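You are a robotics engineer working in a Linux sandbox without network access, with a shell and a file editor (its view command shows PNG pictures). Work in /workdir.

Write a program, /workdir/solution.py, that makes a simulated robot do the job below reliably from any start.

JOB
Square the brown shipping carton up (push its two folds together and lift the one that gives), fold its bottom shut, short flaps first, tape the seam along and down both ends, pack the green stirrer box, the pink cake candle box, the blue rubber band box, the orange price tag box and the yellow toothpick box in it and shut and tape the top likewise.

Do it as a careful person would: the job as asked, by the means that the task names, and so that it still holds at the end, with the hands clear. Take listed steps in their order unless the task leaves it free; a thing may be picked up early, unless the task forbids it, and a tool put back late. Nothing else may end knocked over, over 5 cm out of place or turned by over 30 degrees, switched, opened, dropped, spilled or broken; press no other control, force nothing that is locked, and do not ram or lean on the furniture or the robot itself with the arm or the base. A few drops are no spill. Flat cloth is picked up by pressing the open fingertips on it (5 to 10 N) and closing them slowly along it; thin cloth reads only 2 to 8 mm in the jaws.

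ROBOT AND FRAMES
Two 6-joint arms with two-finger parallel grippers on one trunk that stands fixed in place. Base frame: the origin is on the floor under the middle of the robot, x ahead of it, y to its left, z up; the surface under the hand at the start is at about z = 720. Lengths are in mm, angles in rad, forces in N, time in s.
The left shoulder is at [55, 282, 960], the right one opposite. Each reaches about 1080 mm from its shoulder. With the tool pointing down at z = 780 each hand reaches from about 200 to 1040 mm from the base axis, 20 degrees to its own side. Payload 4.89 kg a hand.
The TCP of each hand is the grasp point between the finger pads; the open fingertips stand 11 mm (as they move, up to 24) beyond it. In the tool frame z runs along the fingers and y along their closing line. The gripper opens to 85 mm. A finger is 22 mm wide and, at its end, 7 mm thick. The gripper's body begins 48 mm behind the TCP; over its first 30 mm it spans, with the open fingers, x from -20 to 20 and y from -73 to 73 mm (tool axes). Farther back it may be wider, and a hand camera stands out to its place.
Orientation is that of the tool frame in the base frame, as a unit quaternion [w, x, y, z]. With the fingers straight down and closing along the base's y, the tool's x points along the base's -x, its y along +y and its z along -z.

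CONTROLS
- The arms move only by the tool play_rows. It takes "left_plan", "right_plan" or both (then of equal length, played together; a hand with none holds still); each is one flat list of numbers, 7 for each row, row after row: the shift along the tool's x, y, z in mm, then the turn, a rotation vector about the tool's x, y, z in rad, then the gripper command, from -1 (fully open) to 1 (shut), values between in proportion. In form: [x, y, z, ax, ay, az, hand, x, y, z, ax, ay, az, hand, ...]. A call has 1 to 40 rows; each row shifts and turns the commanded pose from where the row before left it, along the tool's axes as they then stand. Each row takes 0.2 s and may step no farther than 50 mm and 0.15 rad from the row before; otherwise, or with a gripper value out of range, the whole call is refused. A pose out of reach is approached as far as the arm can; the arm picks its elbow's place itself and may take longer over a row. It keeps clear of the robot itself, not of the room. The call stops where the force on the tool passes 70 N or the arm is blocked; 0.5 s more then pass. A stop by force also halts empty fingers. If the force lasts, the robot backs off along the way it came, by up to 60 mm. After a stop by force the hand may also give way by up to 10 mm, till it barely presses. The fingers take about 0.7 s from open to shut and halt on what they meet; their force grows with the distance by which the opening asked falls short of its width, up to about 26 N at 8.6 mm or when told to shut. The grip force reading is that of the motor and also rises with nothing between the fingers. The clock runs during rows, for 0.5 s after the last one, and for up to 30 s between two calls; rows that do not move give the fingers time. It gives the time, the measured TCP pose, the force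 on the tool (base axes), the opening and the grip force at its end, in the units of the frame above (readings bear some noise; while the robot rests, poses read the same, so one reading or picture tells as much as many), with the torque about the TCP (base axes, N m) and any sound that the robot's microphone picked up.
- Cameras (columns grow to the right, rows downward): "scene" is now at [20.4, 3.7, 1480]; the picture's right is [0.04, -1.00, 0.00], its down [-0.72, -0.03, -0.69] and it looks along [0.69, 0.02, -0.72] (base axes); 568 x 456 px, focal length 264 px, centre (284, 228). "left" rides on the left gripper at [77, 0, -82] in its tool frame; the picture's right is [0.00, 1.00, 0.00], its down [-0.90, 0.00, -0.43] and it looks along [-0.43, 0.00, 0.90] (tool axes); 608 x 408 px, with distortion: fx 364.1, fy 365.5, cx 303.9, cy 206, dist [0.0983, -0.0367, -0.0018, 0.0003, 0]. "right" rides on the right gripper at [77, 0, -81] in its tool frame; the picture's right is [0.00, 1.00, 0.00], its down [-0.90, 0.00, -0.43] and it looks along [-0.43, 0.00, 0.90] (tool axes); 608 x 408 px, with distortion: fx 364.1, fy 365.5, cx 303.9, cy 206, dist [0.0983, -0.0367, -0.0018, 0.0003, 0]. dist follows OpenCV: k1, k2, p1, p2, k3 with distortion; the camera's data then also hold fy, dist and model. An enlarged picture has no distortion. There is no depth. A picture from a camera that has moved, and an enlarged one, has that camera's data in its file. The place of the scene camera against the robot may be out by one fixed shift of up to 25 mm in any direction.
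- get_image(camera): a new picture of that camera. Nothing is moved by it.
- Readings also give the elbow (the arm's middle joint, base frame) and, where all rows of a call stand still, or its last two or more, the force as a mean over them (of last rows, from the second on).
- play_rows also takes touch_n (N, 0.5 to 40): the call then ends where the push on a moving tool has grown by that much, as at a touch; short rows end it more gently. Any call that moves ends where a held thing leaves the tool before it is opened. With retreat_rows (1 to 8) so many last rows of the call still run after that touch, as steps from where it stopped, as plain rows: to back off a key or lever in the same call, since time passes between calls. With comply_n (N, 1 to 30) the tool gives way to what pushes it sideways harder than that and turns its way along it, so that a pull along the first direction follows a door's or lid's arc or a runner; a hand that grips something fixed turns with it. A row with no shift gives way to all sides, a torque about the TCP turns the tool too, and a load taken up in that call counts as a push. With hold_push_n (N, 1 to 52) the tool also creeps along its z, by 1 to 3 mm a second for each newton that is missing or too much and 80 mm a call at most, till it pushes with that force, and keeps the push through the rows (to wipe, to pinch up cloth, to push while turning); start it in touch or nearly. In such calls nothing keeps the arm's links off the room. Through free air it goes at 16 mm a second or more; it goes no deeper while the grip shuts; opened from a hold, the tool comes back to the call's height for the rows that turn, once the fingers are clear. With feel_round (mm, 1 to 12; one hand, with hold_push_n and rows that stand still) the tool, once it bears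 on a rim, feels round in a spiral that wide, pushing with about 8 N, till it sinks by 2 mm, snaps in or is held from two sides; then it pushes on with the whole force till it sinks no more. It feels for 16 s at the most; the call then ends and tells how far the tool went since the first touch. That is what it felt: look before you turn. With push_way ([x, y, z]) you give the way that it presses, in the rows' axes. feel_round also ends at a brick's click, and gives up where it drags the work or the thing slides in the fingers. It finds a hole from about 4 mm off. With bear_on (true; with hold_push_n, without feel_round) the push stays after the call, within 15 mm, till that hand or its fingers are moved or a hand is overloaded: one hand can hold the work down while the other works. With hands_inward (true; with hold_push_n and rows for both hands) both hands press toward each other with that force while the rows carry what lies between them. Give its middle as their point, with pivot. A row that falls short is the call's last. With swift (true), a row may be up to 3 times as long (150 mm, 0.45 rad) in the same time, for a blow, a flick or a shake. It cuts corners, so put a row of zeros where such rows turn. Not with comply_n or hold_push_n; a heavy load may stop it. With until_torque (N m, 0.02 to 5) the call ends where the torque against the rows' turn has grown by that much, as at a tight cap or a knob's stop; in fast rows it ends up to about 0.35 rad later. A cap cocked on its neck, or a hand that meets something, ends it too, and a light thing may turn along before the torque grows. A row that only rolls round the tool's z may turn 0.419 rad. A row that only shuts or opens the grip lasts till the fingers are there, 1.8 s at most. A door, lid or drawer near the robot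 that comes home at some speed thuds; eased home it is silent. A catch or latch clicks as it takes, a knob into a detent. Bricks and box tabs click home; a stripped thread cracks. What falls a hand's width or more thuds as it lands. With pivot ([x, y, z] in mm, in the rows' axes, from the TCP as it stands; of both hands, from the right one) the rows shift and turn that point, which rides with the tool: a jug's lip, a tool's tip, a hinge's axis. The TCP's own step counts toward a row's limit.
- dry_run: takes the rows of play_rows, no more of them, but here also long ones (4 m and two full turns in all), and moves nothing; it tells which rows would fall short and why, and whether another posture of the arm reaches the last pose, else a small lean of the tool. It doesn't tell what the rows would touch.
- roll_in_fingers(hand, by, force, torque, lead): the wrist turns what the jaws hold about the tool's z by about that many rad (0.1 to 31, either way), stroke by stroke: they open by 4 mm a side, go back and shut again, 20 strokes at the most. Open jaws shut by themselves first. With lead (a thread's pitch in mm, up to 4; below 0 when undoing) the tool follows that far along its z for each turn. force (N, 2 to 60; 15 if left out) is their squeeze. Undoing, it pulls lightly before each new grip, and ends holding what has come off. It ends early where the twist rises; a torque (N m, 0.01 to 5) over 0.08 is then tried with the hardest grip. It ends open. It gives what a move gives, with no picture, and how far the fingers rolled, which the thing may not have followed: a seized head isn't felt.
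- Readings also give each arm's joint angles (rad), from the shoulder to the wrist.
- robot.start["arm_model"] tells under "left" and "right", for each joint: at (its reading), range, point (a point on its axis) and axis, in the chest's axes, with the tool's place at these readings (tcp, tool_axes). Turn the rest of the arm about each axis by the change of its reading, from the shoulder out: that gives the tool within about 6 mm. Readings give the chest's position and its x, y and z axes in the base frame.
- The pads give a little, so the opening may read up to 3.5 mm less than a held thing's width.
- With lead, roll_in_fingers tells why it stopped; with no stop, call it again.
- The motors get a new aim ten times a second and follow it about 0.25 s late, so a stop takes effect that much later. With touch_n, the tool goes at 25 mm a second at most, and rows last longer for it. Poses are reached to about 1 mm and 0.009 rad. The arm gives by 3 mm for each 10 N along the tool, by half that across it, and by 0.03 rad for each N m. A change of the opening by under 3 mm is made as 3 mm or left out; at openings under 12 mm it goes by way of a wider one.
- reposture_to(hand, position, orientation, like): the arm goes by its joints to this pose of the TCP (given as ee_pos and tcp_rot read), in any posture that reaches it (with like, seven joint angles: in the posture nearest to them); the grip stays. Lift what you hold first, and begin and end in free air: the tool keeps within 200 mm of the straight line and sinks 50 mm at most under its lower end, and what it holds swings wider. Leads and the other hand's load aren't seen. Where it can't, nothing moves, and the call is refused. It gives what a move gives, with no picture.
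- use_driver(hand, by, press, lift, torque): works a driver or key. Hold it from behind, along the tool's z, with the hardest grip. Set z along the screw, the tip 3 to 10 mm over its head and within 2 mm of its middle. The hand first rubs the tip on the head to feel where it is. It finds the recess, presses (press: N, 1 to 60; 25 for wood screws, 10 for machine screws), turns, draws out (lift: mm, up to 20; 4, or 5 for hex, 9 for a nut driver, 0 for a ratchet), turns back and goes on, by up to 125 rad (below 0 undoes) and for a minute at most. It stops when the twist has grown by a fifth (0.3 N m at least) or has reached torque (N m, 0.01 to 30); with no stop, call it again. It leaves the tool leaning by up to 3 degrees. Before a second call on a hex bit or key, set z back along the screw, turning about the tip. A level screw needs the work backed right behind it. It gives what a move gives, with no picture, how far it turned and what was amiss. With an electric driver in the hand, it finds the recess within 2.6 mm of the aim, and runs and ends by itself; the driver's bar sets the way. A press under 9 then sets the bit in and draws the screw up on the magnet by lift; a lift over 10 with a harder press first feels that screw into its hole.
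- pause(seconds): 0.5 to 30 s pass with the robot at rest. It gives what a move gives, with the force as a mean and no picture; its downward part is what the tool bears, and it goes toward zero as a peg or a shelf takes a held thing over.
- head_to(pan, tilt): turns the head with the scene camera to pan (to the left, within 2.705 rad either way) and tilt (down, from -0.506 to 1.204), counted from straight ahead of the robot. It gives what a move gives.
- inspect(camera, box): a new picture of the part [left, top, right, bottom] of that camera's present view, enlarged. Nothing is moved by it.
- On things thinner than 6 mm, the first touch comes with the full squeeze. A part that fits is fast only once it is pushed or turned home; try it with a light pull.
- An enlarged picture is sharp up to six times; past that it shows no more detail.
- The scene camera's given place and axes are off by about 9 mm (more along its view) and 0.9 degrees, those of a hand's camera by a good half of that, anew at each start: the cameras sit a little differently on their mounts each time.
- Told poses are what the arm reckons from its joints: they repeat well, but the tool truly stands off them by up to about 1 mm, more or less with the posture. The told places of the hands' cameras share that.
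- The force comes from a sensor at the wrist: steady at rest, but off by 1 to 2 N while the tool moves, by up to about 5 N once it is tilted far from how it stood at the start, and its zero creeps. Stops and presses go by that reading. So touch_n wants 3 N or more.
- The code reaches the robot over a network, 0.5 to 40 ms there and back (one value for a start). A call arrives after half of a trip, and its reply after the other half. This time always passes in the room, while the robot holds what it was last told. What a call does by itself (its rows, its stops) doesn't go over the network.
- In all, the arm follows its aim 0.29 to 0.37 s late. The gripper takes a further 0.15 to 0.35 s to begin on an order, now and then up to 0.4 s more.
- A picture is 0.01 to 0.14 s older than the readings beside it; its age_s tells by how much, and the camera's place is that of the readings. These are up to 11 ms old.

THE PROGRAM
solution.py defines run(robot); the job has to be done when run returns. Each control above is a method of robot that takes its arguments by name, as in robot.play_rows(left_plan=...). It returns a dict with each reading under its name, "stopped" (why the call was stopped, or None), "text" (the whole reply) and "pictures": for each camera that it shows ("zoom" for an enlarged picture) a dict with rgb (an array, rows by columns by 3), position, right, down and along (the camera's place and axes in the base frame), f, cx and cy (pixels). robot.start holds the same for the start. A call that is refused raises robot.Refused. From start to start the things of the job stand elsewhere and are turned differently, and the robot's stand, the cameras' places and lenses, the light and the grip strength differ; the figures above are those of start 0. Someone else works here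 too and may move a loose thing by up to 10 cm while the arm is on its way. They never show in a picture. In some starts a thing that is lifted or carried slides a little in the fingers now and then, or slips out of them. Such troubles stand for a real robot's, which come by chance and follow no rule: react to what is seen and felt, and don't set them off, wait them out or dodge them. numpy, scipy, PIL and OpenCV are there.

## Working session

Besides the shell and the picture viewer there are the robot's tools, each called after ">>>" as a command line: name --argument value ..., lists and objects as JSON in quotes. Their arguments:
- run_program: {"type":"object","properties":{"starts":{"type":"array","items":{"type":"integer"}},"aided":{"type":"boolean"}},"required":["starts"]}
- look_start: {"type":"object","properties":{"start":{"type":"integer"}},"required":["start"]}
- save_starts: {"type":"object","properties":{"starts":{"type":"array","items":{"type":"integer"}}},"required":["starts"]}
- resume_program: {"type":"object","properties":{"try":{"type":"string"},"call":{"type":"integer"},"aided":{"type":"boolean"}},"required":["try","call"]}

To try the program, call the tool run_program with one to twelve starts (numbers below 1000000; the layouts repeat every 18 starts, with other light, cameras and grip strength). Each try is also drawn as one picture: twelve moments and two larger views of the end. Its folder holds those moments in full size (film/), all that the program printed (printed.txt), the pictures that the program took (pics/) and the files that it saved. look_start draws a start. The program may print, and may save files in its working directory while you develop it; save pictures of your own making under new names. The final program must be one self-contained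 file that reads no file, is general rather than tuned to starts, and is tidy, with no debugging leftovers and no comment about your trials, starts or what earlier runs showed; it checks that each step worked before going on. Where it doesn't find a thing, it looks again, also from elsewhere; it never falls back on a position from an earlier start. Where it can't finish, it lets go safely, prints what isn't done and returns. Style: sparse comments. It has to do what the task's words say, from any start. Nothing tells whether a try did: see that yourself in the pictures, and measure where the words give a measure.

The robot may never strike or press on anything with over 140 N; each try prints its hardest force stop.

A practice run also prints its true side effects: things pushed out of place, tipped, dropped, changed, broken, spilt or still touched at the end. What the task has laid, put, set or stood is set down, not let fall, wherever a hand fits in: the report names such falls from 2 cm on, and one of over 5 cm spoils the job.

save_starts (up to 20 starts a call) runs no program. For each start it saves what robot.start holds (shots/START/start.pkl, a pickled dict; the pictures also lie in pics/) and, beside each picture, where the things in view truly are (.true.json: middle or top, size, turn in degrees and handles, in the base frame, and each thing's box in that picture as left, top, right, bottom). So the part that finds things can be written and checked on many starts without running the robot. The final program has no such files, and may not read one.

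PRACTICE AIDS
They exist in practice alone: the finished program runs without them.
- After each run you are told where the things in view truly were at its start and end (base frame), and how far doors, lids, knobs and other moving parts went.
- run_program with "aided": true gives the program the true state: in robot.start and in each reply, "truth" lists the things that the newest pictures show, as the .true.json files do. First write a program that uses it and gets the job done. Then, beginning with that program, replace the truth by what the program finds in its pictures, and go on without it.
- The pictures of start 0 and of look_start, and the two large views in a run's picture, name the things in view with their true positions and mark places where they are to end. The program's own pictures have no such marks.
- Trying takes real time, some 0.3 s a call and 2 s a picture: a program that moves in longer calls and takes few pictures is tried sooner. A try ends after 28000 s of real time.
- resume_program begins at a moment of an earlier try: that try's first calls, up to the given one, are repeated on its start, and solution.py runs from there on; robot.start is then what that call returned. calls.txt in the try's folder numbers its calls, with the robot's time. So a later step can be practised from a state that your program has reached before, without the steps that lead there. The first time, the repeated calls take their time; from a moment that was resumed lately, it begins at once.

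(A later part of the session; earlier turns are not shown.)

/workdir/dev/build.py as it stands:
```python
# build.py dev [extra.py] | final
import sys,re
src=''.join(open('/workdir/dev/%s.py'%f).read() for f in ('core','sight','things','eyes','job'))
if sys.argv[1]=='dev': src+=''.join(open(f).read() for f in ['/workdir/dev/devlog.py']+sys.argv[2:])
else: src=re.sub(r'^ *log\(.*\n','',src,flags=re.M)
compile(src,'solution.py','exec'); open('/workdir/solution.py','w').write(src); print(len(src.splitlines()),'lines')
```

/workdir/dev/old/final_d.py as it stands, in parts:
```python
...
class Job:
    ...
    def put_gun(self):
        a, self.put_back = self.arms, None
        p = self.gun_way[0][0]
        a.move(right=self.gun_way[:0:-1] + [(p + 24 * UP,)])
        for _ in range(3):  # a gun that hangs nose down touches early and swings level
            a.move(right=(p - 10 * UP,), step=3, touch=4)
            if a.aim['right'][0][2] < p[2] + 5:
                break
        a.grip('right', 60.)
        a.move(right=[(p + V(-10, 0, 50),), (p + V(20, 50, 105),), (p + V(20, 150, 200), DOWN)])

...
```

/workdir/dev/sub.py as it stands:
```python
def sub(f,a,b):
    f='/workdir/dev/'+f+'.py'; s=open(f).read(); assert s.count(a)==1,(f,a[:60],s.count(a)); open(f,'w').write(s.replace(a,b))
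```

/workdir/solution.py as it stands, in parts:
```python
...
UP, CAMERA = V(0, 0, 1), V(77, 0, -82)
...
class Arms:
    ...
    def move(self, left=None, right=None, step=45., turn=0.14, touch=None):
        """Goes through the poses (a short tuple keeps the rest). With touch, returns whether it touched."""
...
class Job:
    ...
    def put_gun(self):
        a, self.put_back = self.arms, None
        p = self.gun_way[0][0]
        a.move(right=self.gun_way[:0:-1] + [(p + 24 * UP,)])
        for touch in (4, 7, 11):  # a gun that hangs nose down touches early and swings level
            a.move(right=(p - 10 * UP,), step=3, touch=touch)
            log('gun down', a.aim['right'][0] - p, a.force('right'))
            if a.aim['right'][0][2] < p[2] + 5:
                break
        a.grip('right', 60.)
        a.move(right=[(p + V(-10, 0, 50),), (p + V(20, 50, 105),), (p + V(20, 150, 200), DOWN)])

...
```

>>> resume_program --try "runs/064_start6034" --call 112

```text
start 6034: the program ran to its end; ended at 188 s after 6 calls; force stops 0; side effects: order carton back bottom is still touched; order carton front bottom is still touched; picture: runs/066_start6034/film.png
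truly, at the start (base frame, mm): brown shipping carton middle [849.0, -99.0, 722.0], turned -93.0 degrees; green stirrer box middle [709.0, 123.0, 747.0], turned -94.0 degrees; brown shipping carton inside top [805.0, -96.0, 793.0], turned -93.0 degrees; pink cake candle box middle [794.0, 120.0, 745.0], turned -88.0 degrees; blue rubber band box middle [828.0, -400.0, 749.0], turned -95.0 degrees; orange price tag box middle [875.0, 71.0, 746.0], turned -115.0 degrees; yellow toothpick box middle [739.0, -396.0, 747.0], turned -89.0 degrees; short goods board middle [787.0, -398.0, 726.0], turned -92.0 degrees; brown shipping carton right bottom flap middle [756.0, -269.0, 724.0], turned to -0.0 degrees (shut 90.0, open 0.0); brown shipping carton back bottom flap middle [754.0, -234.0, 731.0], turned to 0.0 degrees (shut 90.0, open 0.0); brown shipping carton right wall middle [839.0, -274.0, 724.0], turned to 2.0 degrees (shut 90.0, open 0.0); brown shipping carton back wall middle [841.0, -239.0, 731.0], turned to 178.0 degrees (shut 90.0, open 0.0); red tape gun middle [849.0, -576.0, 749.0], turned 4.0 degrees; long goods board middle [834.0, 118.0, 730.0], turned -92.0 degrees; brown shipping carton right top flap middle [921.0, -279.0, 724.0], turned to -0.0 degrees (shut 90.0, open 0.0); brown shipping carton back top flap middle [927.0, -244.0, 731.0], turned to 0.0 degrees (shut 90.0, open 0.0)
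truly, at the end (base frame, mm): brown shipping carton middle [756.0, -47.0, 841.0], turned 179.0 degrees; green stirrer box middle [709.0, 123.0, 747.0], turned -94.0 degrees; pink cake candle box middle [794.0, 120.0, 745.0], turned -88.0 degrees; blue rubber band box middle [828.0, -400.0, 749.0], turned -95.0 degrees; orange price tag box middle [875.0, 71.0, 746.0], turned -115.0 degrees; yellow toothpick box middle [739.0, -396.0, 747.0], turned -89.0 degrees; brown shipping carton right bottom flap middle [680.0, -119.0, 889.0], turned to 89.2 degrees (shut 90.0, open 0.0); brown shipping carton right wall middle [644.0, -117.0, 841.0], turned to 87.2 degrees (shut 90.0, open 0.0); brown shipping carton back bottom flap middle [747.0, -156.0, 902.0], turned to 74.5 degrees (shut 90.0, open 0.0); brown shipping carton front bottom flap middle [755.0, -82.0, 899.0], turned to 78.2 degrees (shut 90.0, open 0.0); brown shipping carton back wall middle [746.0, -191.0, 841.0], turned to 92.8 degrees (shut 90.0, open 0.0); brown shipping carton left bottom flap middle [822.0, -119.0, 889.0], turned to 89.3 degrees (shut 90.0, open 0.0); brown shipping carton right top flap middle [645.0, -117.0, 759.0], turned to 0.2 degrees (shut 90.0, open 0.0); brown shipping carton back top flap middle [746.0, -190.0, 755.0], turned to 1.0 degrees (shut 90.0, open 0.0); brown shipping carton front top flap middle [756.0, -48.0, 755.0], turned to 0.9 degrees (shut 90.0, open 0.0); brown shipping carton left wall middle [858.0, -122.0, 841.0], turned to 87.2 degrees (shut 90.0, open 0.0)
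truly, parts that move: brown shipping carton right bottom flap turns from 90 (shut) to 0 (open) degrees: -0 at the start, -0 to 90.3 on the way, 89.2 at the end; brown shipping carton back bottom flap turns from 90 (shut) to 0 (open) degrees: 0 at the start, 0 to 90.3 on the way, 74.5 at the end; brown shipping carton right wall turns from 90 (shut) to 0 (open) degrees: 2 at the start, 2 to 135 on the way, 87.2 at the end; brown shipping carton back wall turns from 90 (shut) to 0 (open) degrees: 178 at the start, 45 to 178 on the way, 92.8 at the end; brown shipping carton right top flap turns from 90 (shut) to 0 (open) degrees: -0 at the start, -0 to 0.2 on the way, 0.2 at the end; brown shipping carton back top flap turns from 90 (shut) to 0 (open) degrees: 0 at the start, -0.5 to 2.7 on the way, 1 at the end; brown shipping carton left bottom flap turns from 90 (shut) to 0 (open) degrees: 0 at the start, 0 to 92.3 on the way, 89.3 at the end; brown shipping carton left wall turns from 90 (shut) to 0 (open) degrees: 2 at the start, 2 to 135 on the way, 87.2 at the end
181 STOP stopped in row 6 (right hand): the force on the tool changed by as muc ['right'] [-1.2  0.6  6.7] [0.5 2.  0. ]
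181 gun down [ 0.3 -1.9 16.5] [0.5 2.  0. ]
182 STOP stopped in row 3 (right hand): the force on the tool changed by as muc ['right'] [-0.8  0.4  6.3] [0.8 1.6 0. ]
182 gun down [ 0.6 -1.2 16.5] [0.8 1.6 0. ]
183 STOP stopped in row 4 (right hand): the force on the tool changed by as muc ['right'] [-0.3  0.3  5.4] [1.1 1.5 0.5]
183 gun down [ 0.6 -1.3 16.4] [1.1 1.5 0.5]
```

```bash
cd /workdir; python3 dev/build.py final; ls runs/066_start6034/film; python3 - <<'E'
import cv2,glob,numpy as np
f=sorted(glob.glob('/workdir/runs/066_start6034/film/*.png'))
ims=[cv2.imread(x) for x in f]
print(ims[0].shape)
sel=[ims[i][120:300,330:568] for i in (3,5,7,9,10,11)]
sel=[cv2.resize(i,None,fx=1.6,fy=1.6,interpolation=cv2.INTER_CUBIC) for i in sel]
cv2.imwrite('/tmp/m.png',np.vstack([np.hstack(sel[:3]),np.hstack(sel[3:])]))
E
```

```text
1486 lines
00_0s.png
01_13s.png
02_34s.png
03_45s.png
04_56s.png
05_80s.png
06_94s.png
07_111s.png
08_128s.png
09_143s.png
10_170s.png
11_188s.png
(400, 640, 3)
```

View /tmp/m.png

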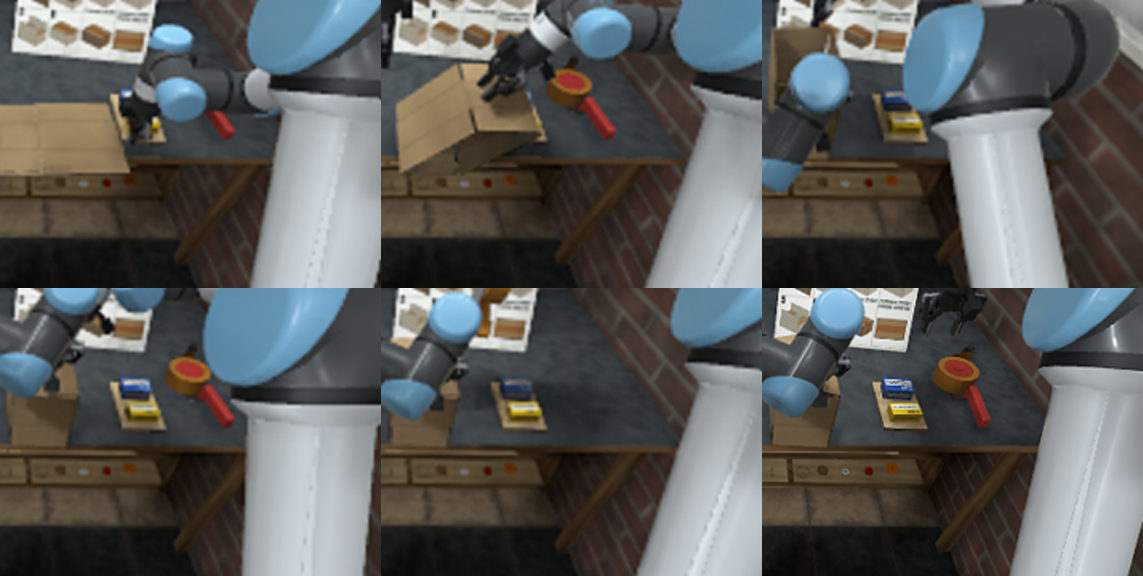

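```bash
cd /workdir; python3 - <<'E'
exec(open('/workdir/dev/sub.py').read())
sub('job',"""        for touch in (4, 7, 11):  # a gun that hangs nose down touches early and swings level
            a.move(right=(p - 10 * UP,), step=3, touch=touch)""","""        for _ in range(3):  # a gun that hangs nose down touches early and swings level
            a.move(right=(p - 10 * UP,), step=3, touch=4)""")
E
python3 dev/build.py final; cmp solution.py dev/old/final_d.py && echo same; diff dev/old/final_c.py solution.py; grep -nE "log\(|note\(|truth|open\(|pickle" solution.py | grep -v "push_open"; python3 -m pyflakes solution.py 2>&1 | head; python3 -c "print([(n,n%18) for n in (7021,7042,7065,7086,7105,7127,7163,7182,7203,7222,7242,7280)])"
```

```text
1486 lines
same
5a6
> from contextlib import suppress
149,150c150,151
<         paths = self.rows(ways, step, turn)
<         for _ in range(6):
---
>         paths, still = self.rows(ways, step, turn), {h: [self.aim[h]] for h in HANDS if h not in ways}
>         for tries in range(6):
154,155c155,160
<             if 'left the tool' in why:
<                 paths = self.rows({h: path[self.row:] or path[-1:] for h, path in paths.items()}, 48, 0.145)
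---
>             if 'left the tool' in why or 'blocked' in why and not tries:
>                 to_go = {h: path[self.row:] or path[-1:] for h, path in paths.items()}
>                 for _ in range(3):  # a stop also eases the other hand, which may be holding something down
>                     if not still or not self.play(self.rows(still, 4, turn)):
>                         break
>                 paths = self.rows(to_go, *((20, 0.07) if 'blocked' in why else (48, 0.145)))
161a167,168
>                 self.rest(1.5)
>             if np.linalg.norm(self.lag(hand)) > 25:
759a767,774
>     def come_in(self):
>         """A hand that stands far out to the side comes in low, so that its arm passes under the shelf on the wall."""
>         for hand in HANDS:
>             x, y, _ = self.arms.aim[hand][0]
>             if abs(y) > 460:
>                 way = V(max(x + 40, 400), SIDE[hand] * 380, TABLE + 230), V(660, SIDE[hand] * 280, TABLE + 250)
>                 self.arms.go(hand, [(p, DOWN) for p in way], step=30)
> 
761a777
>         self.come_in()
1211c1227
<                 for _ in range(9):
---
>                 for tries in range(9):
1217,1218c1233,1234
<                 else:
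<                     raise Trouble('the roller does not bear on the carton')
---
>                     if tries == 8 or off > 26:
>                         raise Trouble('the roller does not bear on the carton')
1221c1237
<         a.move(right=[gun(end + 14, top + 35, 5), gun(end + 14, low, 5)])
---
>         a.move(right=[gun(end + 14, top + 35, 15), gun(end + 14, low + 52, 9), gun(end + 14, low, 5)])
1225c1241
<         a.move(right=[gun(far + 14, low + 52, 5), gun(far + 14, top + 6, 5), gun(far - 10, top + 6, 8)], step=7)
---
>         a.move(right=[gun(far + 14, low + 52, 5), gun(far + 14, top + 6, 8), gun(far - 10, top + 6, 8)], step=7)
1242c1258,1259
<         roll([(near - ROLLER_R, z, 48, 5.5) for z in (SHUT_END - 7, low + 36, low + 18, low)], V(1, 0), 1.1, 4)
---
>         with suppress(Trouble):  # the strip is looked over next, and drawn again if it falls short
>             roll([(near - ROLLER_R, z, 48, 5.5) for z in (SHUT_END - 7, low + 36, low + 18, low)], V(1, 0), 1.1, 4)
192:        self.warmth = np.log((rgb[..., 0] + 0.015) / (rgb[..., 2] + 0.015))
python3.13: No module named pyflakes
[(7021, 1), (7042, 4), (7065, 9), (7086, 12), (7105, 13), (7127, 17), (7163, 17), (7182, 0), (7203, 3), (7222, 4), (7242, 6), (7280, 8)]
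```

>>> run_program --starts '[7021,7042,7065,7086,7105,7127,7161,7182,7203,7229,7242,7280]'

```text
start 7021: the program ran to its end; ended at 599 s after 368 calls; force stops 0; side effects: none; picture: runs/067_start7021/film.png
truly, at the start (base frame, mm): brown shipping carton middle [808.0, -48.0, 722.0], turned -91.0 degrees; green stirrer box middle [722.0, 189.0, 747.0], turned -95.0 degrees; brown shipping carton inside top [764.0, -47.0, 793.0], turned -91.0 degrees; pink cake candle box middle [807.0, 184.0, 745.0], turned -89.0 degrees; blue rubber band box middle [836.0, -373.0, 749.0], turned -100.0 degrees; orange price tag box middle [950.0, 115.0, 746.0], turned 2.0 degrees; yellow toothpick box middle [747.0, -362.0, 747.0], turned -94.0 degrees; brown shipping carton right bottom flap middle [723.0, -222.0, 724.0], turned to -0.0 degrees (shut 90.0, open 0.0); brown shipping carton back bottom flap middle [719.0, -186.0, 731.0], turned to 0.0 degrees (shut 90.0, open 0.0); long goods board middle [846.0, 181.0, 730.0], turned -93.0 degrees; short goods board middle [795.0, -368.0, 726.0], turned -97.0 degrees; brown shipping carton left bottom flap middle [727.0, -11.0, 728.0], turned to 0.0 degrees (shut 90.0, open 0.0); brown shipping carton back wall middle [806.0, -188.0, 731.0], turned to 178.0 degrees (shut 90.0, open 0.0); brown shipping carton front bottom flap middle [722.0, -47.0, 722.0], turned to 0.0 degrees (shut 90.0, open 0.0); brown shipping carton left wall middle [809.0, -13.0, 728.0], turned to 2.0 degrees (shut 90.0, open 0.0); rubber ball middle [971.0, 174.0, 754.0], turned -93.0 degrees
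truly, at the end (base frame, mm): brown shipping carton middle [754.0, -33.0, 772.0], turned -5.0 degrees; brown shipping carton front top flap middle [752.0, -69.0, 823.0], turned to 90.3 degrees (shut 90.0, open 0.0); red tape gun middle [845.0, -529.0, 749.0], turned -7.0 degrees; brown shipping carton left top flap middle [681.0, -98.0, 819.0], turned to 90.0 degrees (shut 90.0, open 0.0); long goods board middle [846.0, 181.0, 730.0], turned -93.0 degrees; brown shipping carton right top flap middle [823.0, -112.0, 819.0], turned to 90.0 degrees (shut 90.0, open 0.0); brown shipping carton back top flap middle [752.0, -141.0, 823.0], turned to 90.2 degrees (shut 90.0, open 0.0); brown shipping carton front bottom flap middle [752.0, -69.0, 722.0], turned to 90.0 degrees (shut 90.0, open 0.0); short goods board middle [795.0, -368.0, 726.0], turned -97.0 degrees; brown shipping carton left wall middle [645.0, -97.0, 772.0], turned to 87.3 degrees (shut 90.0, open 0.0); brown shipping carton right wall middle [858.0, -114.0, 772.0], turned to 87.3 degrees (shut 90.0, open 0.0); rubber ball middle [971.0, 174.0, 754.0], turned -93.0 degrees; brown shipping carton back wall middle [749.0, -177.0, 772.0], turned to 92.7 degrees (shut 90.0, open 0.0)
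truly, parts that move: brown shipping carton right bottom flap turns from 90 (shut) to 0 (open) degrees: -0 at the start, -0 to 90.5 on the way, 89.7 at the end; brown shipping carton back bottom flap turns from 90 (shut) to 0 (open) degrees: 0 at the start, 0 to 90.3 on the way, 90 at the end; brown shipping carton left bottom flap turns from 90 (shut) to 0 (open) degrees: 0 at the start, 0 to 91.7 on the way, 89.7 at the end; brown shipping carton back wall turns from 90 (shut) to 0 (open) degrees: 178 at the start, 45.4 to 178 on the way, 92.7 at the end; brown shipping carton front bottom flap turns from 90 (shut) to 0 (open) degrees: 0 at the start, 0 to 90.3 on the way, 90 at the end; brown shipping carton left wall turns from 90 (shut) to 0 (open) degrees: 2 at the start, 2 to 134.6 on the way, 87.3 at the end; brown shipping carton back top flap turns from 90 (shut) to 0 (open) degrees: 0 at the start, -93.7 to 90.3 on the way, 90.2 at the end; brown shipping carton right wall turns from 90 (shut) to 0 (open) degrees: 2 at the start, 2 to 134.6 on the way, 87.3 at the end
The carton is packed, shut and taped.

start 7042: the program ran to its end; ended at 612 s after 383 calls; force stops 0; side effects: none; picture: runs/067_start7042/film.png
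truly, at the start (base frame, mm): brown shipping carton middle [849.0, -99.0, 722.0], turned -93.0 degrees; green stirrer box middle [709.0, 123.0, 747.0], turned -94.0 degrees; brown shipping carton inside top [805.0, -96.0, 793.0], turned -93.0 degrees; pink cake candle box middle [794.0, 120.0, 745.0], turned -88.0 degrees; blue rubber band box middle [828.0, -400.0, 749.0], turned -95.0 degrees; orange price tag box middle [875.0, 71.0, 746.0], turned -115.0 degrees; yellow toothpick box middle [739.0, -396.0, 747.0], turned -89.0 degrees; long goods board middle [834.0, 118.0, 730.0], turned -92.0 degrees; brown shipping carton back bottom flap middle [754.0, -234.0, 731.0], turned to 0.0 degrees (shut 90.0, open 0.0); brown shipping carton right bottom flap middle [756.0, -269.0, 724.0], turned to -0.0 degrees (shut 90.0, open 0.0); brown shipping carton left bottom flap middle [769.0, -59.0, 728.0], turned to 0.0 degrees (shut 90.0, open 0.0); short goods board middle [787.0, -398.0, 726.0], turned -92.0 degrees; rubber ball middle [959.0, 114.0, 754.0], turned -92.0 degrees; brown shipping carton back wall middle [841.0, -239.0, 731.0], turned to 178.0 degrees (shut 90.0, open 0.0); brown shipping carton front bottom flap middle [763.0, -94.0, 722.0], turned to 0.0 degrees (shut 90.0, open 0.0); brown shipping carton left wall middle [851.0, -64.0, 728.0], turned to 2.0 degrees (shut 90.0, open 0.0)
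truly, at the end (base frame, mm): brown shipping carton middle [762.0, -48.0, 772.0], turned -3.0 degrees; brown shipping carton front top flap middle [760.0, -84.0, 823.0], turned to 90.3 degrees (shut 90.0, open 0.0); long goods board middle [834.0, 118.0, 730.0], turned -92.0 degrees; red tape gun middle [852.0, -588.0, 749.0], turned -8.0 degrees; brown shipping carton left top flap middle [691.0, -115.0, 819.0], turned to 90.0 degrees (shut 90.0, open 0.0); brown shipping carton right top flap middle [833.0, -125.0, 819.0], turned to 90.0 degrees (shut 90.0, open 0.0); brown shipping carton back top flap middle [763.0, -156.0, 823.0], turned to 90.2 degrees (shut 90.0, open 0.0); rubber ball middle [959.0, 114.0, 754.0], turned -92.0 degrees; brown shipping carton front bottom flap middle [760.0, -84.0, 722.0], turned to 90.0 degrees (shut 90.0, open 0.0); brown shipping carton left wall middle [655.0, -115.0, 772.0], turned to 87.3 degrees (shut 90.0, open 0.0); brown shipping carton right wall middle [868.0, -125.0, 772.0], turned to 87.3 degrees (shut 90.0, open 0.0); short goods board middle [787.0, -398.0, 726.0], turned -92.0 degrees; brown shipping carton left bottom flap middle [691.0, -115.0, 725.0], turned to 89.7 degrees (shut 90.0, open 0.0); brown shipping carton back wall middle [761.0, -192.0, 772.0], turned to 92.7 degrees (shut 90.0, open 0.0)
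truly, parts that move: brown shipping carton back bottom flap turns from 90 (shut) to 0 (open) degrees: 0 at the start, 0 to 90.4 on the way, 90 at the end; brown shipping carton right bottom flap turns from 90 (shut) to 0 (open) degrees: -0 at the start, -0 to 92.5 on the way, 89.7 at the end; brown shipping carton left bottom flap turns from 90 (shut) to 0 (open) degrees: 0 at the start, 0 to 91.9 on the way, 89.7 at the end; brown shipping carton back wall turns from 90 (shut) to 0 (open) degrees: 178 at the start, 45.1 to 178 on the way, 92.7 at the end; brown shipping carton front bottom flap turns from 90 (shut) to 0 (open) degrees: 0 at the start, 0 to 90.3 on the way, 90 at the end; brown shipping carton left wall turns from 90 (shut) to 0 (open) degrees: 2 at the start, 2 to 134.9 on the way, 87.3 at the end; brown shipping carton back top flap turns from 90 (shut) to 0 (open) degrees: 0 at the start, -97.3 to 90.3 on the way, 90.2 at the end; brown shipping carton right wall turns from 90 (shut) to 0 (open) degrees: 2 at the start, 2 to 134.9 on the way, 87.3 at the end
The carton is packed, shut and taped.

start 7065: the program ran to its end; ended at 624 s after 397 calls; force stops 0; side effects: none; picture: runs/067_start7065/film.png
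truly, at the start (base frame, mm): brown shipping carton middle [774.0, 13.0, 722.0], turned -83.0 degrees; green stirrer box middle [713.0, 224.0, 747.0], turned -96.0 degrees; brown shipping carton inside top [730.0, 7.0, 793.0], turned -83.0 degrees; pink cake candle box middle [810.0, 222.0, 745.0], turned -86.0 degrees; blue rubber band box middle [827.0, -320.0, 749.0], turned -97.0 degrees; orange price tag box middle [897.0, 172.0, 746.0], turned 52.0 degrees; yellow toothpick box middle [737.0, -314.0, 747.0], turned -91.0 degrees; long goods board middle [850.0, 222.0, 730.0], turned -90.0 degrees; short goods board middle [785.0, -317.0, 726.0], turned -94.0 degrees; brown shipping carton right bottom flap middle [715.0, -171.0, 724.0], turned to -0.0 degrees (shut 90.0, open 0.0); brown shipping carton back bottom flap middle [706.0, -137.0, 731.0], turned to 0.0 degrees (shut 90.0, open 0.0); rubber ball middle [975.0, 222.0, 754.0], turned -90.0 degrees; brown shipping carton back wall middle [792.0, -126.0, 731.0], turned to 178.0 degrees (shut 90.0, open 0.0); brown shipping carton left wall middle [770.0, 48.0, 728.0], turned to 2.0 degrees (shut 90.0, open 0.0); brown shipping carton left bottom flap middle [688.0, 37.0, 728.0], turned to 0.0 degrees (shut 90.0, open 0.0); brown shipping carton back top flap middle [878.0, -115.0, 731.0], turned to 0.0 degrees (shut 90.0, open 0.0)
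truly, at the end (base frame, mm): brown shipping carton middle [750.0, 16.0, 772.0], turned -3.0 degrees; brown shipping carton front top flap middle [748.0, -19.0, 823.0], turned to 90.3 degrees (shut 90.0, open 0.0); red tape gun middle [873.0, -505.0, 749.0], turned 0.0 degrees; brown shipping carton left top flap middle [678.0, -50.0, 819.0], turned to 90.0 degrees (shut 90.0, open 0.0); long goods board middle [850.0, 222.0, 730.0], turned -90.0 degrees; brown shipping carton right top flap middle [820.0, -61.0, 819.0], turned to 90.0 degrees (shut 90.0, open 0.0); brown shipping carton back top flap middle [751.0, -92.0, 823.0], turned to 90.2 degrees (shut 90.0, open 0.0); brown shipping carton front bottom flap middle [748.0, -19.0, 722.0], turned to 90.0 degrees (shut 90.0, open 0.0); brown shipping carton left wall middle [643.0, -50.0, 772.0], turned to 87.3 degrees (shut 90.0, open 0.0); brown shipping carton right wall middle [856.0, -61.0, 772.0], turned to 87.3 degrees (shut 90.0, open 0.0); short goods board middle [785.0, -317.0, 726.0], turned -94.0 degrees; rubber ball middle [975.0, 222.0, 754.0], turned -90.0 degrees; brown shipping carton back wall middle [749.0, -128.0, 772.0], turned to 92.7 degrees (shut 90.0, open 0.0)
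truly, parts that move: brown shipping carton right bottom flap turns from 90 (shut) to 0 (open) degrees: -0 at the start, -0 to 91.4 on the way, 89.7 at the end; brown shipping carton back bottom flap turns from 90 (shut) to 0 (open) degrees: 0 at the start, 0 to 90.4 on the way, 90 at the end; brown shipping carton back wall turns from 90 (shut) to 0 (open) degrees: 178 at the start, 45 to 178 on the way, 92.7 at the end; brown shipping carton left wall turns from 90 (shut) to 0 (open) degrees: 2 at the start, 2 to 135 on the way, 87.3 at the end; brown shipping carton left bottom flap turns from 90 (shut) to 0 (open) degrees: 0 at the start, 0 to 92.7 on the way, 89.7 at the end; brown shipping carton back top flap turns from 90 (shut) to 0 (open) degrees: 0 at the start, -96.9 to 90.3 on the way, 90.2 at the end; brown shipping carton left top flap turns from 90 (shut) to 0 (open) degrees: 0 at the start, 0 to 90 on the way, 90 at the end; brown shipping carton front bottom flap turns from 90 (shut) to 0 (open) degrees: 0 at the start, 0 to 90.3 on the way, 90 at the end
The carton is packed, shut and taped.

start 7086: the program ran to its end; ended at 628 s after 382 calls; force stops 0; side effects: none; picture: runs/067_start7086/film.png
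truly, at the start (base frame, mm): brown shipping carton middle [795.0, 8.0, 722.0], turned -72.0 degrees; green stirrer box middle [708.0, 220.0, 747.0], turned 69.0 degrees; brown shipping carton inside top [752.0, -5.0, 793.0], turned -72.0 degrees; pink cake candle box middle [810.0, 222.0, 745.0], turned -86.0 degrees; blue rubber band box middle [845.0, -316.0, 749.0], turned -91.0 degrees; orange price tag box middle [898.0, 199.0, 746.0], turned 126.0 degrees; yellow toothpick box middle [755.0, -320.0, 747.0], turned -85.0 degrees; brown shipping carton back bottom flap middle [755.0, -151.0, 731.0], turned to 0.0 degrees (shut 90.0, open 0.0); brown shipping carton right bottom flap middle [769.0, -184.0, 724.0], turned to -0.0 degrees (shut 90.0, open 0.0); long goods board middle [850.0, 222.0, 730.0], turned -90.0 degrees; short goods board middle [803.0, -318.0, 726.0], turned -88.0 degrees; brown shipping carton front bottom flap middle [713.0, -18.0, 722.0], turned to 0.0 degrees (shut 90.0, open 0.0); brown shipping carton back wall middle [837.0, -125.0, 731.0], turned to 178.0 degrees (shut 90.0, open 0.0); brown shipping carton left bottom flap middle [706.0, 17.0, 728.0], turned to 0.0 degrees (shut 90.0, open 0.0); brown shipping carton left wall middle [784.0, 42.0, 728.0], turned to 2.0 degrees (shut 90.0, open 0.0); rubber ball middle [975.0, 222.0, 754.0], turned -90.0 degrees
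truly, at the end (base frame, mm): brown shipping carton middle [757.0, 16.0, 772.0], turned -4.0 degrees; brown shipping carton front top flap middle [755.0, -20.0, 823.0], turned to 90.3 degrees (shut 90.0, open 0.0); red tape gun middle [889.0, -501.0, 749.0], turned -3.0 degrees; long goods board middle [850.0, 222.0, 730.0], turned -90.0 degrees; brown shipping carton left top flap middle [685.0, -50.0, 819.0], turned to 89.9 degrees (shut 90.0, open 0.0); brown shipping carton right top flap middle [827.0, -62.0, 819.0], turned to 89.9 degrees (shut 90.0, open 0.0); brown shipping carton back top flap middle [757.0, -92.0, 823.0], turned to 90.2 degrees (shut 90.0, open 0.0); brown shipping carton front bottom flap middle [755.0, -20.0, 722.0], turned to 90.0 degrees (shut 90.0, open 0.0); brown shipping carton left wall middle [649.0, -50.0, 772.0], turned to 87.3 degrees (shut 90.0, open 0.0); short goods board middle [803.0, -318.0, 726.0], turned -88.0 degrees; brown shipping carton right wall middle [862.0, -63.0, 772.0], turned to 87.3 degrees (shut 90.0, open 0.0); rubber ball middle [975.0, 222.0, 754.0], turned -90.0 degrees; brown shipping carton left bottom flap middle [685.0, -50.0, 725.0], turned to 89.7 degrees (shut 90.0, open 0.0); brown shipping carton back wall middle [754.0, -128.0, 772.0], turned to 92.7 degrees (shut 90.0, open 0.0)
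truly, parts that move: brown shipping carton back bottom flap turns from 90 (shut) to 0 (open) degrees: 0 at the start, 0 to 90.4 on the way, 90 at the end; brown shipping carton right bottom flap turns from 90 (shut) to 0 (open) degrees: -0 at the start, -0 to 92.4 on the way, 89.7 at the end; brown shipping carton front bottom flap turns from 90 (shut) to 0 (open) degrees: 0 at the start, 0 to 90.3 on the way, 90 at the end; brown shipping carton back wall turns from 90 (shut) to 0 (open) degrees: 178 at the start, 45.3 to 178 on the way, 92.7 at the end; brown shipping carton left bottom flap turns from 90 (shut) to 0 (open) degrees: 0 at the start, 0 to 92.7 on the way, 89.7 at the end; brown shipping carton left wall turns from 90 (shut) to 0 (open) degrees: 2 at the start, 2 to 134.7 on the way, 87.3 at the end; brown shipping carton left top flap turns from 90 (shut) to 0 (open) degrees: 0 at the start, 0 to 90 on the way, 89.9 at the end; brown shipping carton right wall turns from 90 (shut) to 0 (open) degrees: 2 at the start, 2 to 134.7 on the way, 87.3 at the end
The carton is packed, shut and taped.

start 7105: the program ran to its end; ended at 599 s after 383 calls; force stops 0; side effects: none; picture: runs/067_start7105/film.png
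truly, at the start (base frame, mm): brown shipping carton middle [792.0, 17.0, 722.0], turned -99.0 degrees; green stirrer box middle [725.0, 222.0, 747.0], turned -92.0 degrees; brown shipping carton inside top [748.0, 24.0, 793.0], turned -99.0 degrees; pink cake candle box middle [810.0, 222.0, 745.0], turned -86.0 degrees; blue rubber band box middle [840.0, -330.0, 749.0], turned -95.0 degrees; orange price tag box middle [897.0, 265.0, 746.0], turned -80.0 degrees; yellow toothpick box middle [750.0, -327.0, 747.0], turned -89.0 degrees; brown shipping carton back bottom flap middle [684.0, -107.0, 731.0], turned to 0.0 degrees (shut 90.0, open 0.0); brown shipping carton left bottom flap middle [716.0, 65.0, 728.0], turned to 0.0 degrees (shut 90.0, open 0.0); brown shipping carton back wall middle [769.0, -121.0, 731.0], turned to 178.0 degrees (shut 90.0, open 0.0); brown shipping carton front bottom flap middle [706.0, 31.0, 722.0], turned to 0.0 degrees (shut 90.0, open 0.0); long goods board middle [850.0, 222.0, 730.0], turned -90.0 degrees; brown shipping carton left wall middle [797.0, 52.0, 728.0], turned to 2.0 degrees (shut 90.0, open 0.0); short goods board middle [798.0, -329.0, 726.0], turned -92.0 degrees; brown shipping carton back top flap middle [854.0, -135.0, 731.0], turned to 0.0 degrees (shut 90.0, open 0.0)
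truly, at the end (base frame, mm): brown shipping carton middle [756.0, 11.0, 772.0], turned -4.0 degrees; green stirrer box middle [802.0, -62.0, 742.0], turned -94.0 degrees; brown shipping carton front top flap middle [753.0, -24.0, 823.0], turned to 90.3 degrees (shut 90.0, open 0.0); red tape gun middle [855.0, -494.0, 749.0], turned -7.0 degrees; brown shipping carton left top flap middle [683.0, -54.0, 819.0], turned to 90.0 degrees (shut 90.0, open 0.0); long goods board middle [850.0, 222.0, 730.0], turned -90.0 degrees; brown shipping carton right top flap middle [824.0, -68.0, 819.0], turned to 90.0 degrees (shut 90.0, open 0.0); brown shipping carton back top flap middle [754.0, -97.0, 823.0], turned to 90.2 degrees (shut 90.0, open 0.0); brown shipping carton front bottom flap middle [753.0, -24.0, 722.0], turned to 90.0 degrees (shut 90.0, open 0.0); short goods board middle [798.0, -329.0, 726.0], turned -92.0 degrees; brown shipping carton left wall middle [647.0, -52.0, 772.0], turned to 87.3 degrees (shut 90.0, open 0.0); brown shipping carton right wall middle [860.0, -69.0, 772.0], turned to 87.3 degrees (shut 90.0, open 0.0); rubber ball middle [975.0, 222.0, 754.0], turned -90.0 degrees; brown shipping carton back wall middle [751.0, -132.0, 772.0], turned to 92.7 degrees (shut 90.0, open 0.0)
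truly, parts that move: brown shipping carton back bottom flap turns from 90 (shut) to 0 (open) degrees: 0 at the start, 0 to 90.4 on the way, 90 at the end; brown shipping carton left bottom flap turns from 90 (shut) to 0 (open) degrees: 0 at the start, 0 to 92.5 on the way, 89.7 at the end; brown shipping carton back wall turns from 90 (shut) to 0 (open) degrees: 178 at the start, 45.1 to 178 on the way, 92.7 at the end; brown shipping carton front bottom flap turns from 90 (shut) to 0 (open) degrees: 0 at the start, 0 to 90.3 on the way, 90 at the end; brown shipping carton left wall turns from 90 (shut) to 0 (open) degrees: 2 at the start, 2 to 134.9 on the way, 87.3 at the end; brown shipping carton back top flap turns from 90 (shut) to 0 (open) degrees: 0 at the start, -94.7 to 90.3 on the way, 90.2 at the end; brown shipping carton right bottom flap turns from 90 (shut) to 0 (open) degrees: -0 at the start, -0 to 91.7 on the way, 89.7 at the end; brown shipping carton left top flap turns from 90 (shut) to 0 (open) degrees: 0 at the start, 0 to 90 on the way, 90 at the end
The carton is packed, shut and taped.

start 7127: the program ran to its end; ended at 592 s after 374 calls; force stops 0; side effects: none; picture: runs/067_start7127/film.png
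truly, at the start (base frame, mm): brown shipping carton middle [769.0, -8.0, 722.0], turned -84.0 degrees; green stirrer box middle [673.0, 216.0, 747.0], turned -90.0 degrees; brown shipping carton inside top [725.0, -12.0, 793.0], turned -84.0 degrees; pink cake candle box middle [758.0, 218.0, 745.0], turned -84.0 degrees; blue rubber band box middle [805.0, -317.0, 749.0], turned -92.0 degrees; orange price tag box middle [840.0, 221.0, 746.0], turned -91.0 degrees; yellow toothpick box middle [715.0, -319.0, 747.0], turned -86.0 degrees; brown shipping carton right bottom flap middle [706.0, -190.0, 724.0], turned to -0.0 degrees (shut 90.0, open 0.0); brown shipping carton back bottom flap middle [698.0, -156.0, 731.0], turned to 0.0 degrees (shut 90.0, open 0.0); short goods board middle [763.0, -318.0, 726.0], turned -89.0 degrees; long goods board middle [798.0, 220.0, 730.0], turned -88.0 degrees; brown shipping carton back wall middle [784.0, -147.0, 731.0], turned to 178.0 degrees (shut 90.0, open 0.0); rubber ball middle [923.0, 224.0, 754.0], turned -88.0 degrees; brown shipping carton front bottom flap middle [683.0, -17.0, 722.0], turned to 0.0 degrees (shut 90.0, open 0.0); red tape gun middle [808.0, -483.0, 749.0], turned 11.0 degrees; brown shipping carton left bottom flap middle [683.0, 19.0, 728.0], turned to 0.0 degrees (shut 90.0, open 0.0)
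truly, at the end (base frame, mm): brown shipping carton middle [707.0, 10.0, 772.0], turned -3.0 degrees; brown shipping carton front top flap middle [705.0, -26.0, 823.0], turned to 90.3 degrees (shut 90.0, open 0.0); red tape gun middle [818.0, -501.0, 749.0], turned -5.0 degrees; brown shipping carton left top flap middle [635.0, -56.0, 819.0], turned to 90.0 degrees (shut 90.0, open 0.0); long goods board middle [798.0, 220.0, 730.0], turned -88.0 degrees; brown shipping carton right top flap middle [777.0, -68.0, 819.0], turned to 90.0 degrees (shut 90.0, open 0.0); brown shipping carton back top flap middle [707.0, -98.0, 823.0], turned to 90.2 degrees (shut 90.0, open 0.0); brown shipping carton front bottom flap middle [705.0, -26.0, 722.0], turned to 90.0 degrees (shut 90.0, open 0.0); brown shipping carton left wall middle [599.0, -56.0, 772.0], turned to 87.3 degrees (shut 90.0, open 0.0); short goods board middle [763.0, -318.0, 726.0], turned -89.0 degrees; brown shipping carton right wall middle [812.0, -68.0, 772.0], turned to 87.3 degrees (shut 90.0, open 0.0); rubber ball middle [923.0, 224.0, 754.0], turned -88.0 degrees; brown shipping carton back wall middle [705.0, -134.0, 772.0], turned to 92.7 degrees (shut 90.0, open 0.0)
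truly, parts that move: brown shipping carton right bottom flap turns from 90 (shut) to 0 (open) degrees: -0 at the start, -0 to 91.4 on the way, 89.7 at the end; brown shipping carton back bottom flap turns from 90 (shut) to 0 (open) degrees: 0 at the start, 0 to 90.4 on the way, 90 at the end; brown shipping carton back wall turns from 90 (shut) to 0 (open) degrees: 178 at the start, 45 to 178 on the way, 92.7 at the end; brown shipping carton front bottom flap turns from 90 (shut) to 0 (open) degrees: 0 at the start, -1.5 to 90.3 on the way, 90 at the end; brown shipping carton left bottom flap turns from 90 (shut) to 0 (open) degrees: 0 at the start, 0 to 91.1 on the way, 89.7 at the end; brown shipping carton left wall turns from 90 (shut) to 0 (open) degrees: 2 at the start, 2 to 135 on the way, 87.3 at the end; brown shipping carton left top flap turns from 90 (shut) to 0 (open) degrees: 0 at the start, 0 to 90 on the way, 90 at the end; brown shipping carton right wall turns from 90 (shut) to 0 (open) degrees: 2 at the start, 2 to 135 on the way, 87.3 at the end
The carton is packed, shut and taped.

start 7161: the program ran to its end; ended at 614 s after 397 calls; force stops 0; side effects: none; picture: runs/067_start7161/film.png
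truly, at the start (base frame, mm): brown shipping carton middle [762.0, -97.0, 722.0], turned -96.0 degrees; green stirrer box middle [609.0, 152.0, 747.0], turned -104.0 degrees; brown shipping carton inside top [718.0, -93.0, 793.0], turned -96.0 degrees; pink cake candle box middle [707.0, 113.0, 745.0], turned -88.0 degrees; blue rubber band box middle [745.0, -402.0, 749.0], turned -95.0 degrees; orange price tag box middle [789.0, 110.0, 746.0], turned -95.0 degrees; yellow toothpick box middle [655.0, -398.0, 747.0], turned -89.0 degrees; short goods board middle [703.0, -401.0, 726.0], turned -92.0 degrees; brown shipping carton right bottom flap middle [663.0, -263.0, 724.0], turned to -0.0 degrees (shut 90.0, open 0.0); brown shipping carton back bottom flap middle [662.0, -228.0, 731.0], turned to 0.0 degrees (shut 90.0, open 0.0); brown shipping carton right wall middle [745.0, -272.0, 724.0], turned to 2.0 degrees (shut 90.0, open 0.0); brown shipping carton back wall middle [748.0, -237.0, 731.0], turned to 178.0 degrees (shut 90.0, open 0.0); brown shipping carton right top flap middle [827.0, -280.0, 724.0], turned to -0.0 degrees (shut 90.0, open 0.0); red tape gun middle [760.0, -573.0, 749.0], turned 10.0 degrees; brown shipping carton back top flap middle [834.0, -245.0, 731.0], turned to 0.0 degrees (shut 90.0, open 0.0); brown shipping carton front bottom flap middle [677.0, -89.0, 722.0], turned to 0.0 degrees (shut 90.0, open 0.0)
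truly, at the end (base frame, mm): brown shipping carton middle [693.0, -46.0, 772.0], turned -5.0 degrees; green stirrer box middle [738.0, -121.0, 742.0], turned -94.0 degrees; brown shipping carton front top flap middle [690.0, -82.0, 823.0], turned to 90.3 degrees (shut 90.0, open 0.0); long goods board middle [747.0, 112.0, 730.0], turned -92.0 degrees; red tape gun middle [774.0, -589.0, 749.0], turned -6.0 degrees; brown shipping carton left top flap middle [619.0, -111.0, 819.0], turned to 90.0 degrees (shut 90.0, open 0.0); brown shipping carton right top flap middle [761.0, -125.0, 819.0], turned to 90.0 degrees (shut 90.0, open 0.0); rubber ball middle [872.0, 107.0, 754.0], turned -92.0 degrees; brown shipping carton back top flap middle [690.0, -154.0, 823.0], turned to 90.2 degrees (shut 90.0, open 0.0); brown shipping carton left wall middle [584.0, -109.0, 772.0], turned to 87.3 degrees (shut 90.0, open 0.0); short goods board middle [703.0, -401.0, 726.0], turned -92.0 degrees; brown shipping carton right wall middle [797.0, -127.0, 772.0], turned to 87.3 degrees (shut 90.0, open 0.0); brown shipping carton left bottom flap middle [619.0, -111.0, 725.0], turned to 89.7 degrees (shut 90.0, open 0.0); brown shipping carton back wall middle [688.0, -190.0, 772.0], turned to 92.7 degrees (shut 90.0, open 0.0)
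truly, parts that move: brown shipping carton right bottom flap turns from 90 (shut) to 0 (open) degrees: -0 at the start, -0 to 91.5 on the way, 89.7 at the end; brown shipping carton back bottom flap turns from 90 (shut) to 0 (open) degrees: 0 at the start, 0 to 90.4 on the way, 90 at the end; brown shipping carton right wall turns from 90 (shut) to 0 (open) degrees: 2 at the start, 2 to 134.4 on the way, 87.3 at the end; brown shipping carton back wall turns from 90 (shut) to 0 (open) degrees: 178 at the start, 45.6 to 178 on the way, 92.7 at the end; brown shipping carton right top flap turns from 90 (shut) to 0 (open) degrees: -0 at the start, -0 to 90.6 on the way, 90 at the end; brown shipping carton back top flap turns from 90 (shut) to 0 (open) degrees: 0 at the start, -94 to 90.4 on the way, 90.2 at the end; brown shipping carton front bottom flap turns from 90 (shut) to 0 (open) degrees: 0 at the start, 0 to 90.3 on the way, 90 at the end; brown shipping carton left bottom flap turns from 90 (shut) to 0 (open) degrees: 0 at the start, 0 to 92 on the way, 89.7 at the end
The carton is packed, shut and taped.

start 7182: the program ran to its end; ended at 597 s after 375 calls; force stops 0; side effects: none; picture: runs/067_start7182/film.png
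truly, at the start (base frame, mm): brown shipping carton middle [739.0, 10.0, 722.0], turned -96.0 degrees; green stirrer box middle [625.0, 222.0, 747.0], turned -92.0 degrees; brown shipping carton inside top [695.0, 14.0, 793.0], turned -96.0 degrees; pink cake candle box middle [710.0, 222.0, 745.0], turned -86.0 degrees; blue rubber band box middle [755.0, -306.0, 749.0], turned -96.0 degrees; orange price tag box middle [792.0, 222.0, 746.0], turned -93.0 degrees; yellow toothpick box middle [665.0, -302.0, 747.0], turned -90.0 degrees; short goods board middle [713.0, -304.0, 726.0], turned -93.0 degrees; brown shipping carton right bottom flap middle [640.0, -156.0, 724.0], turned to -0.0 degrees (shut 90.0, open 0.0); brown shipping carton back bottom flap middle [640.0, -121.0, 731.0], turned to 0.0 degrees (shut 90.0, open 0.0); long goods board middle [750.0, 222.0, 730.0], turned -90.0 degrees; brown shipping carton right wall middle [722.0, -165.0, 724.0], turned to 2.0 degrees (shut 90.0, open 0.0); brown shipping carton back wall middle [726.0, -129.0, 731.0], turned to 178.0 degrees (shut 90.0, open 0.0); rubber ball middle [875.0, 222.0, 754.0], turned -90.0 degrees; red tape gun middle [758.0, -478.0, 749.0], turned 8.0 degrees; brown shipping carton right top flap middle [804.0, -172.0, 724.0], turned to -0.0 degrees (shut 90.0, open 0.0)
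truly, at the end (base frame, mm): brown shipping carton middle [691.0, 21.0, 772.0], turned -3.0 degrees; green stirrer box middle [738.0, -53.0, 742.0], turned -93.0 degrees; brown shipping carton front top flap middle [689.0, -15.0, 823.0], turned to 90.3 degrees (shut 90.0, open 0.0); long goods board middle [750.0, 222.0, 730.0], turned -90.0 degrees; red tape gun middle [764.0, -495.0, 749.0], turned -7.0 degrees; brown shipping carton left top flap middle [620.0, -46.0, 819.0], turned to 90.0 degrees (shut 90.0, open 0.0); brown shipping carton right top flap middle [762.0, -56.0, 819.0], turned to 90.0 degrees (shut 90.0, open 0.0); brown shipping carton back top flap middle [692.0, -87.0, 823.0], turned to 90.2 degrees (shut 90.0, open 0.0); rubber ball middle [875.0, 222.0, 754.0], turned -90.0 degrees; brown shipping carton left wall middle [584.0, -46.0, 772.0], turned to 87.3 degrees (shut 90.0, open 0.0); brown shipping carton right wall middle [798.0, -56.0, 772.0], turned to 87.3 degrees (shut 90.0, open 0.0); short goods board middle [713.0, -304.0, 726.0], turned -93.0 degrees; brown shipping carton left bottom flap middle [620.0, -46.0, 725.0], turned to 89.7 degrees (shut 90.0, open 0.0); brown shipping carton back wall middle [691.0, -123.0, 772.0], turned to 92.7 degrees (shut 90.0, open 0.0)
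truly, parts that move: brown shipping carton right bottom flap turns from 90 (shut) to 0 (open) degrees: -0 at the start, -0 to 91.2 on the way, 89.7 at the end; brown shipping carton back bottom flap turns from 90 (shut) to 0 (open) degrees: 0 at the start, 0 to 90.4 on the way, 90 at the end; brown shipping carton right wall turns from 90 (shut) to 0 (open) degrees: 2 at the start, 2 to 134.8 on the way, 87.3 at the end; brown shipping carton back wall turns from 90 (shut) to 0 (open) degrees: 178 at the start, 45.2 to 178 on the way, 92.7 at the end; brown shipping carton right top flap turns from 90 (shut) to 0 (open) degrees: -0 at the start, -0 to 91.1 on the way, 90 at the end; brown shipping carton left bottom flap turns from 90 (shut) to 0 (open) degrees: 0 at the start, 0 to 91.4 on the way, 89.7 at the end; brown shipping carton left wall turns from 90 (shut) to 0 (open) degrees: 2 at the start, 2 to 134.8 on the way, 87.3 at the end; brown shipping carton front bottom flap turns from 90 (shut) to 0 (open) degrees: 0 at the start, 0 to 90.3 on the way, 90 at the end
The carton is packed, shut and taped.

start 7203: the program ran to its end; ended at 631 s after 395 calls; force stops 0; side effects: none; picture: runs/067_start7203/film.png
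truly, at the start (base frame, mm): brown shipping carton middle [736.0, 7.0, 722.0], turned -92.0 degrees; green stirrer box middle [618.0, 225.0, 747.0], turned -96.0 degrees; brown shipping carton inside top [691.0, 8.0, 793.0], turned -92.0 degrees; pink cake candle box middle [702.0, 219.0, 745.0], turned -90.0 degrees; blue rubber band box middle [711.0, -306.0, 749.0], turned -87.0 degrees; orange price tag box middle [809.0, 297.0, 744.0], turned -56.0 degrees; yellow toothpick box middle [622.0, -316.0, 747.0], turned -81.0 degrees; long goods board middle [742.0, 217.0, 730.0], turned -94.0 degrees; rubber ball middle [867.0, 208.0, 754.0], turned -94.0 degrees; brown shipping carton left bottom flap middle [654.0, 44.0, 728.0], turned to 0.0 degrees (shut 90.0, open 0.0); brown shipping carton left wall middle [737.0, 42.0, 728.0], turned to 2.0 degrees (shut 90.0, open 0.0); brown shipping carton back bottom flap middle [645.0, -131.0, 731.0], turned to 0.0 degrees (shut 90.0, open 0.0); brown shipping carton left top flap middle [819.0, 39.0, 728.0], turned to 0.0 degrees (shut 90.0, open 0.0); brown shipping carton front bottom flap middle [649.0, 9.0, 722.0], turned to 0.0 degrees (shut 90.0, open 0.0); short goods board middle [670.0, -311.0, 726.0], turned -84.0 degrees; brown shipping carton back wall middle [731.0, -133.0, 731.0], turned to 178.0 degrees (shut 90.0, open 0.0)
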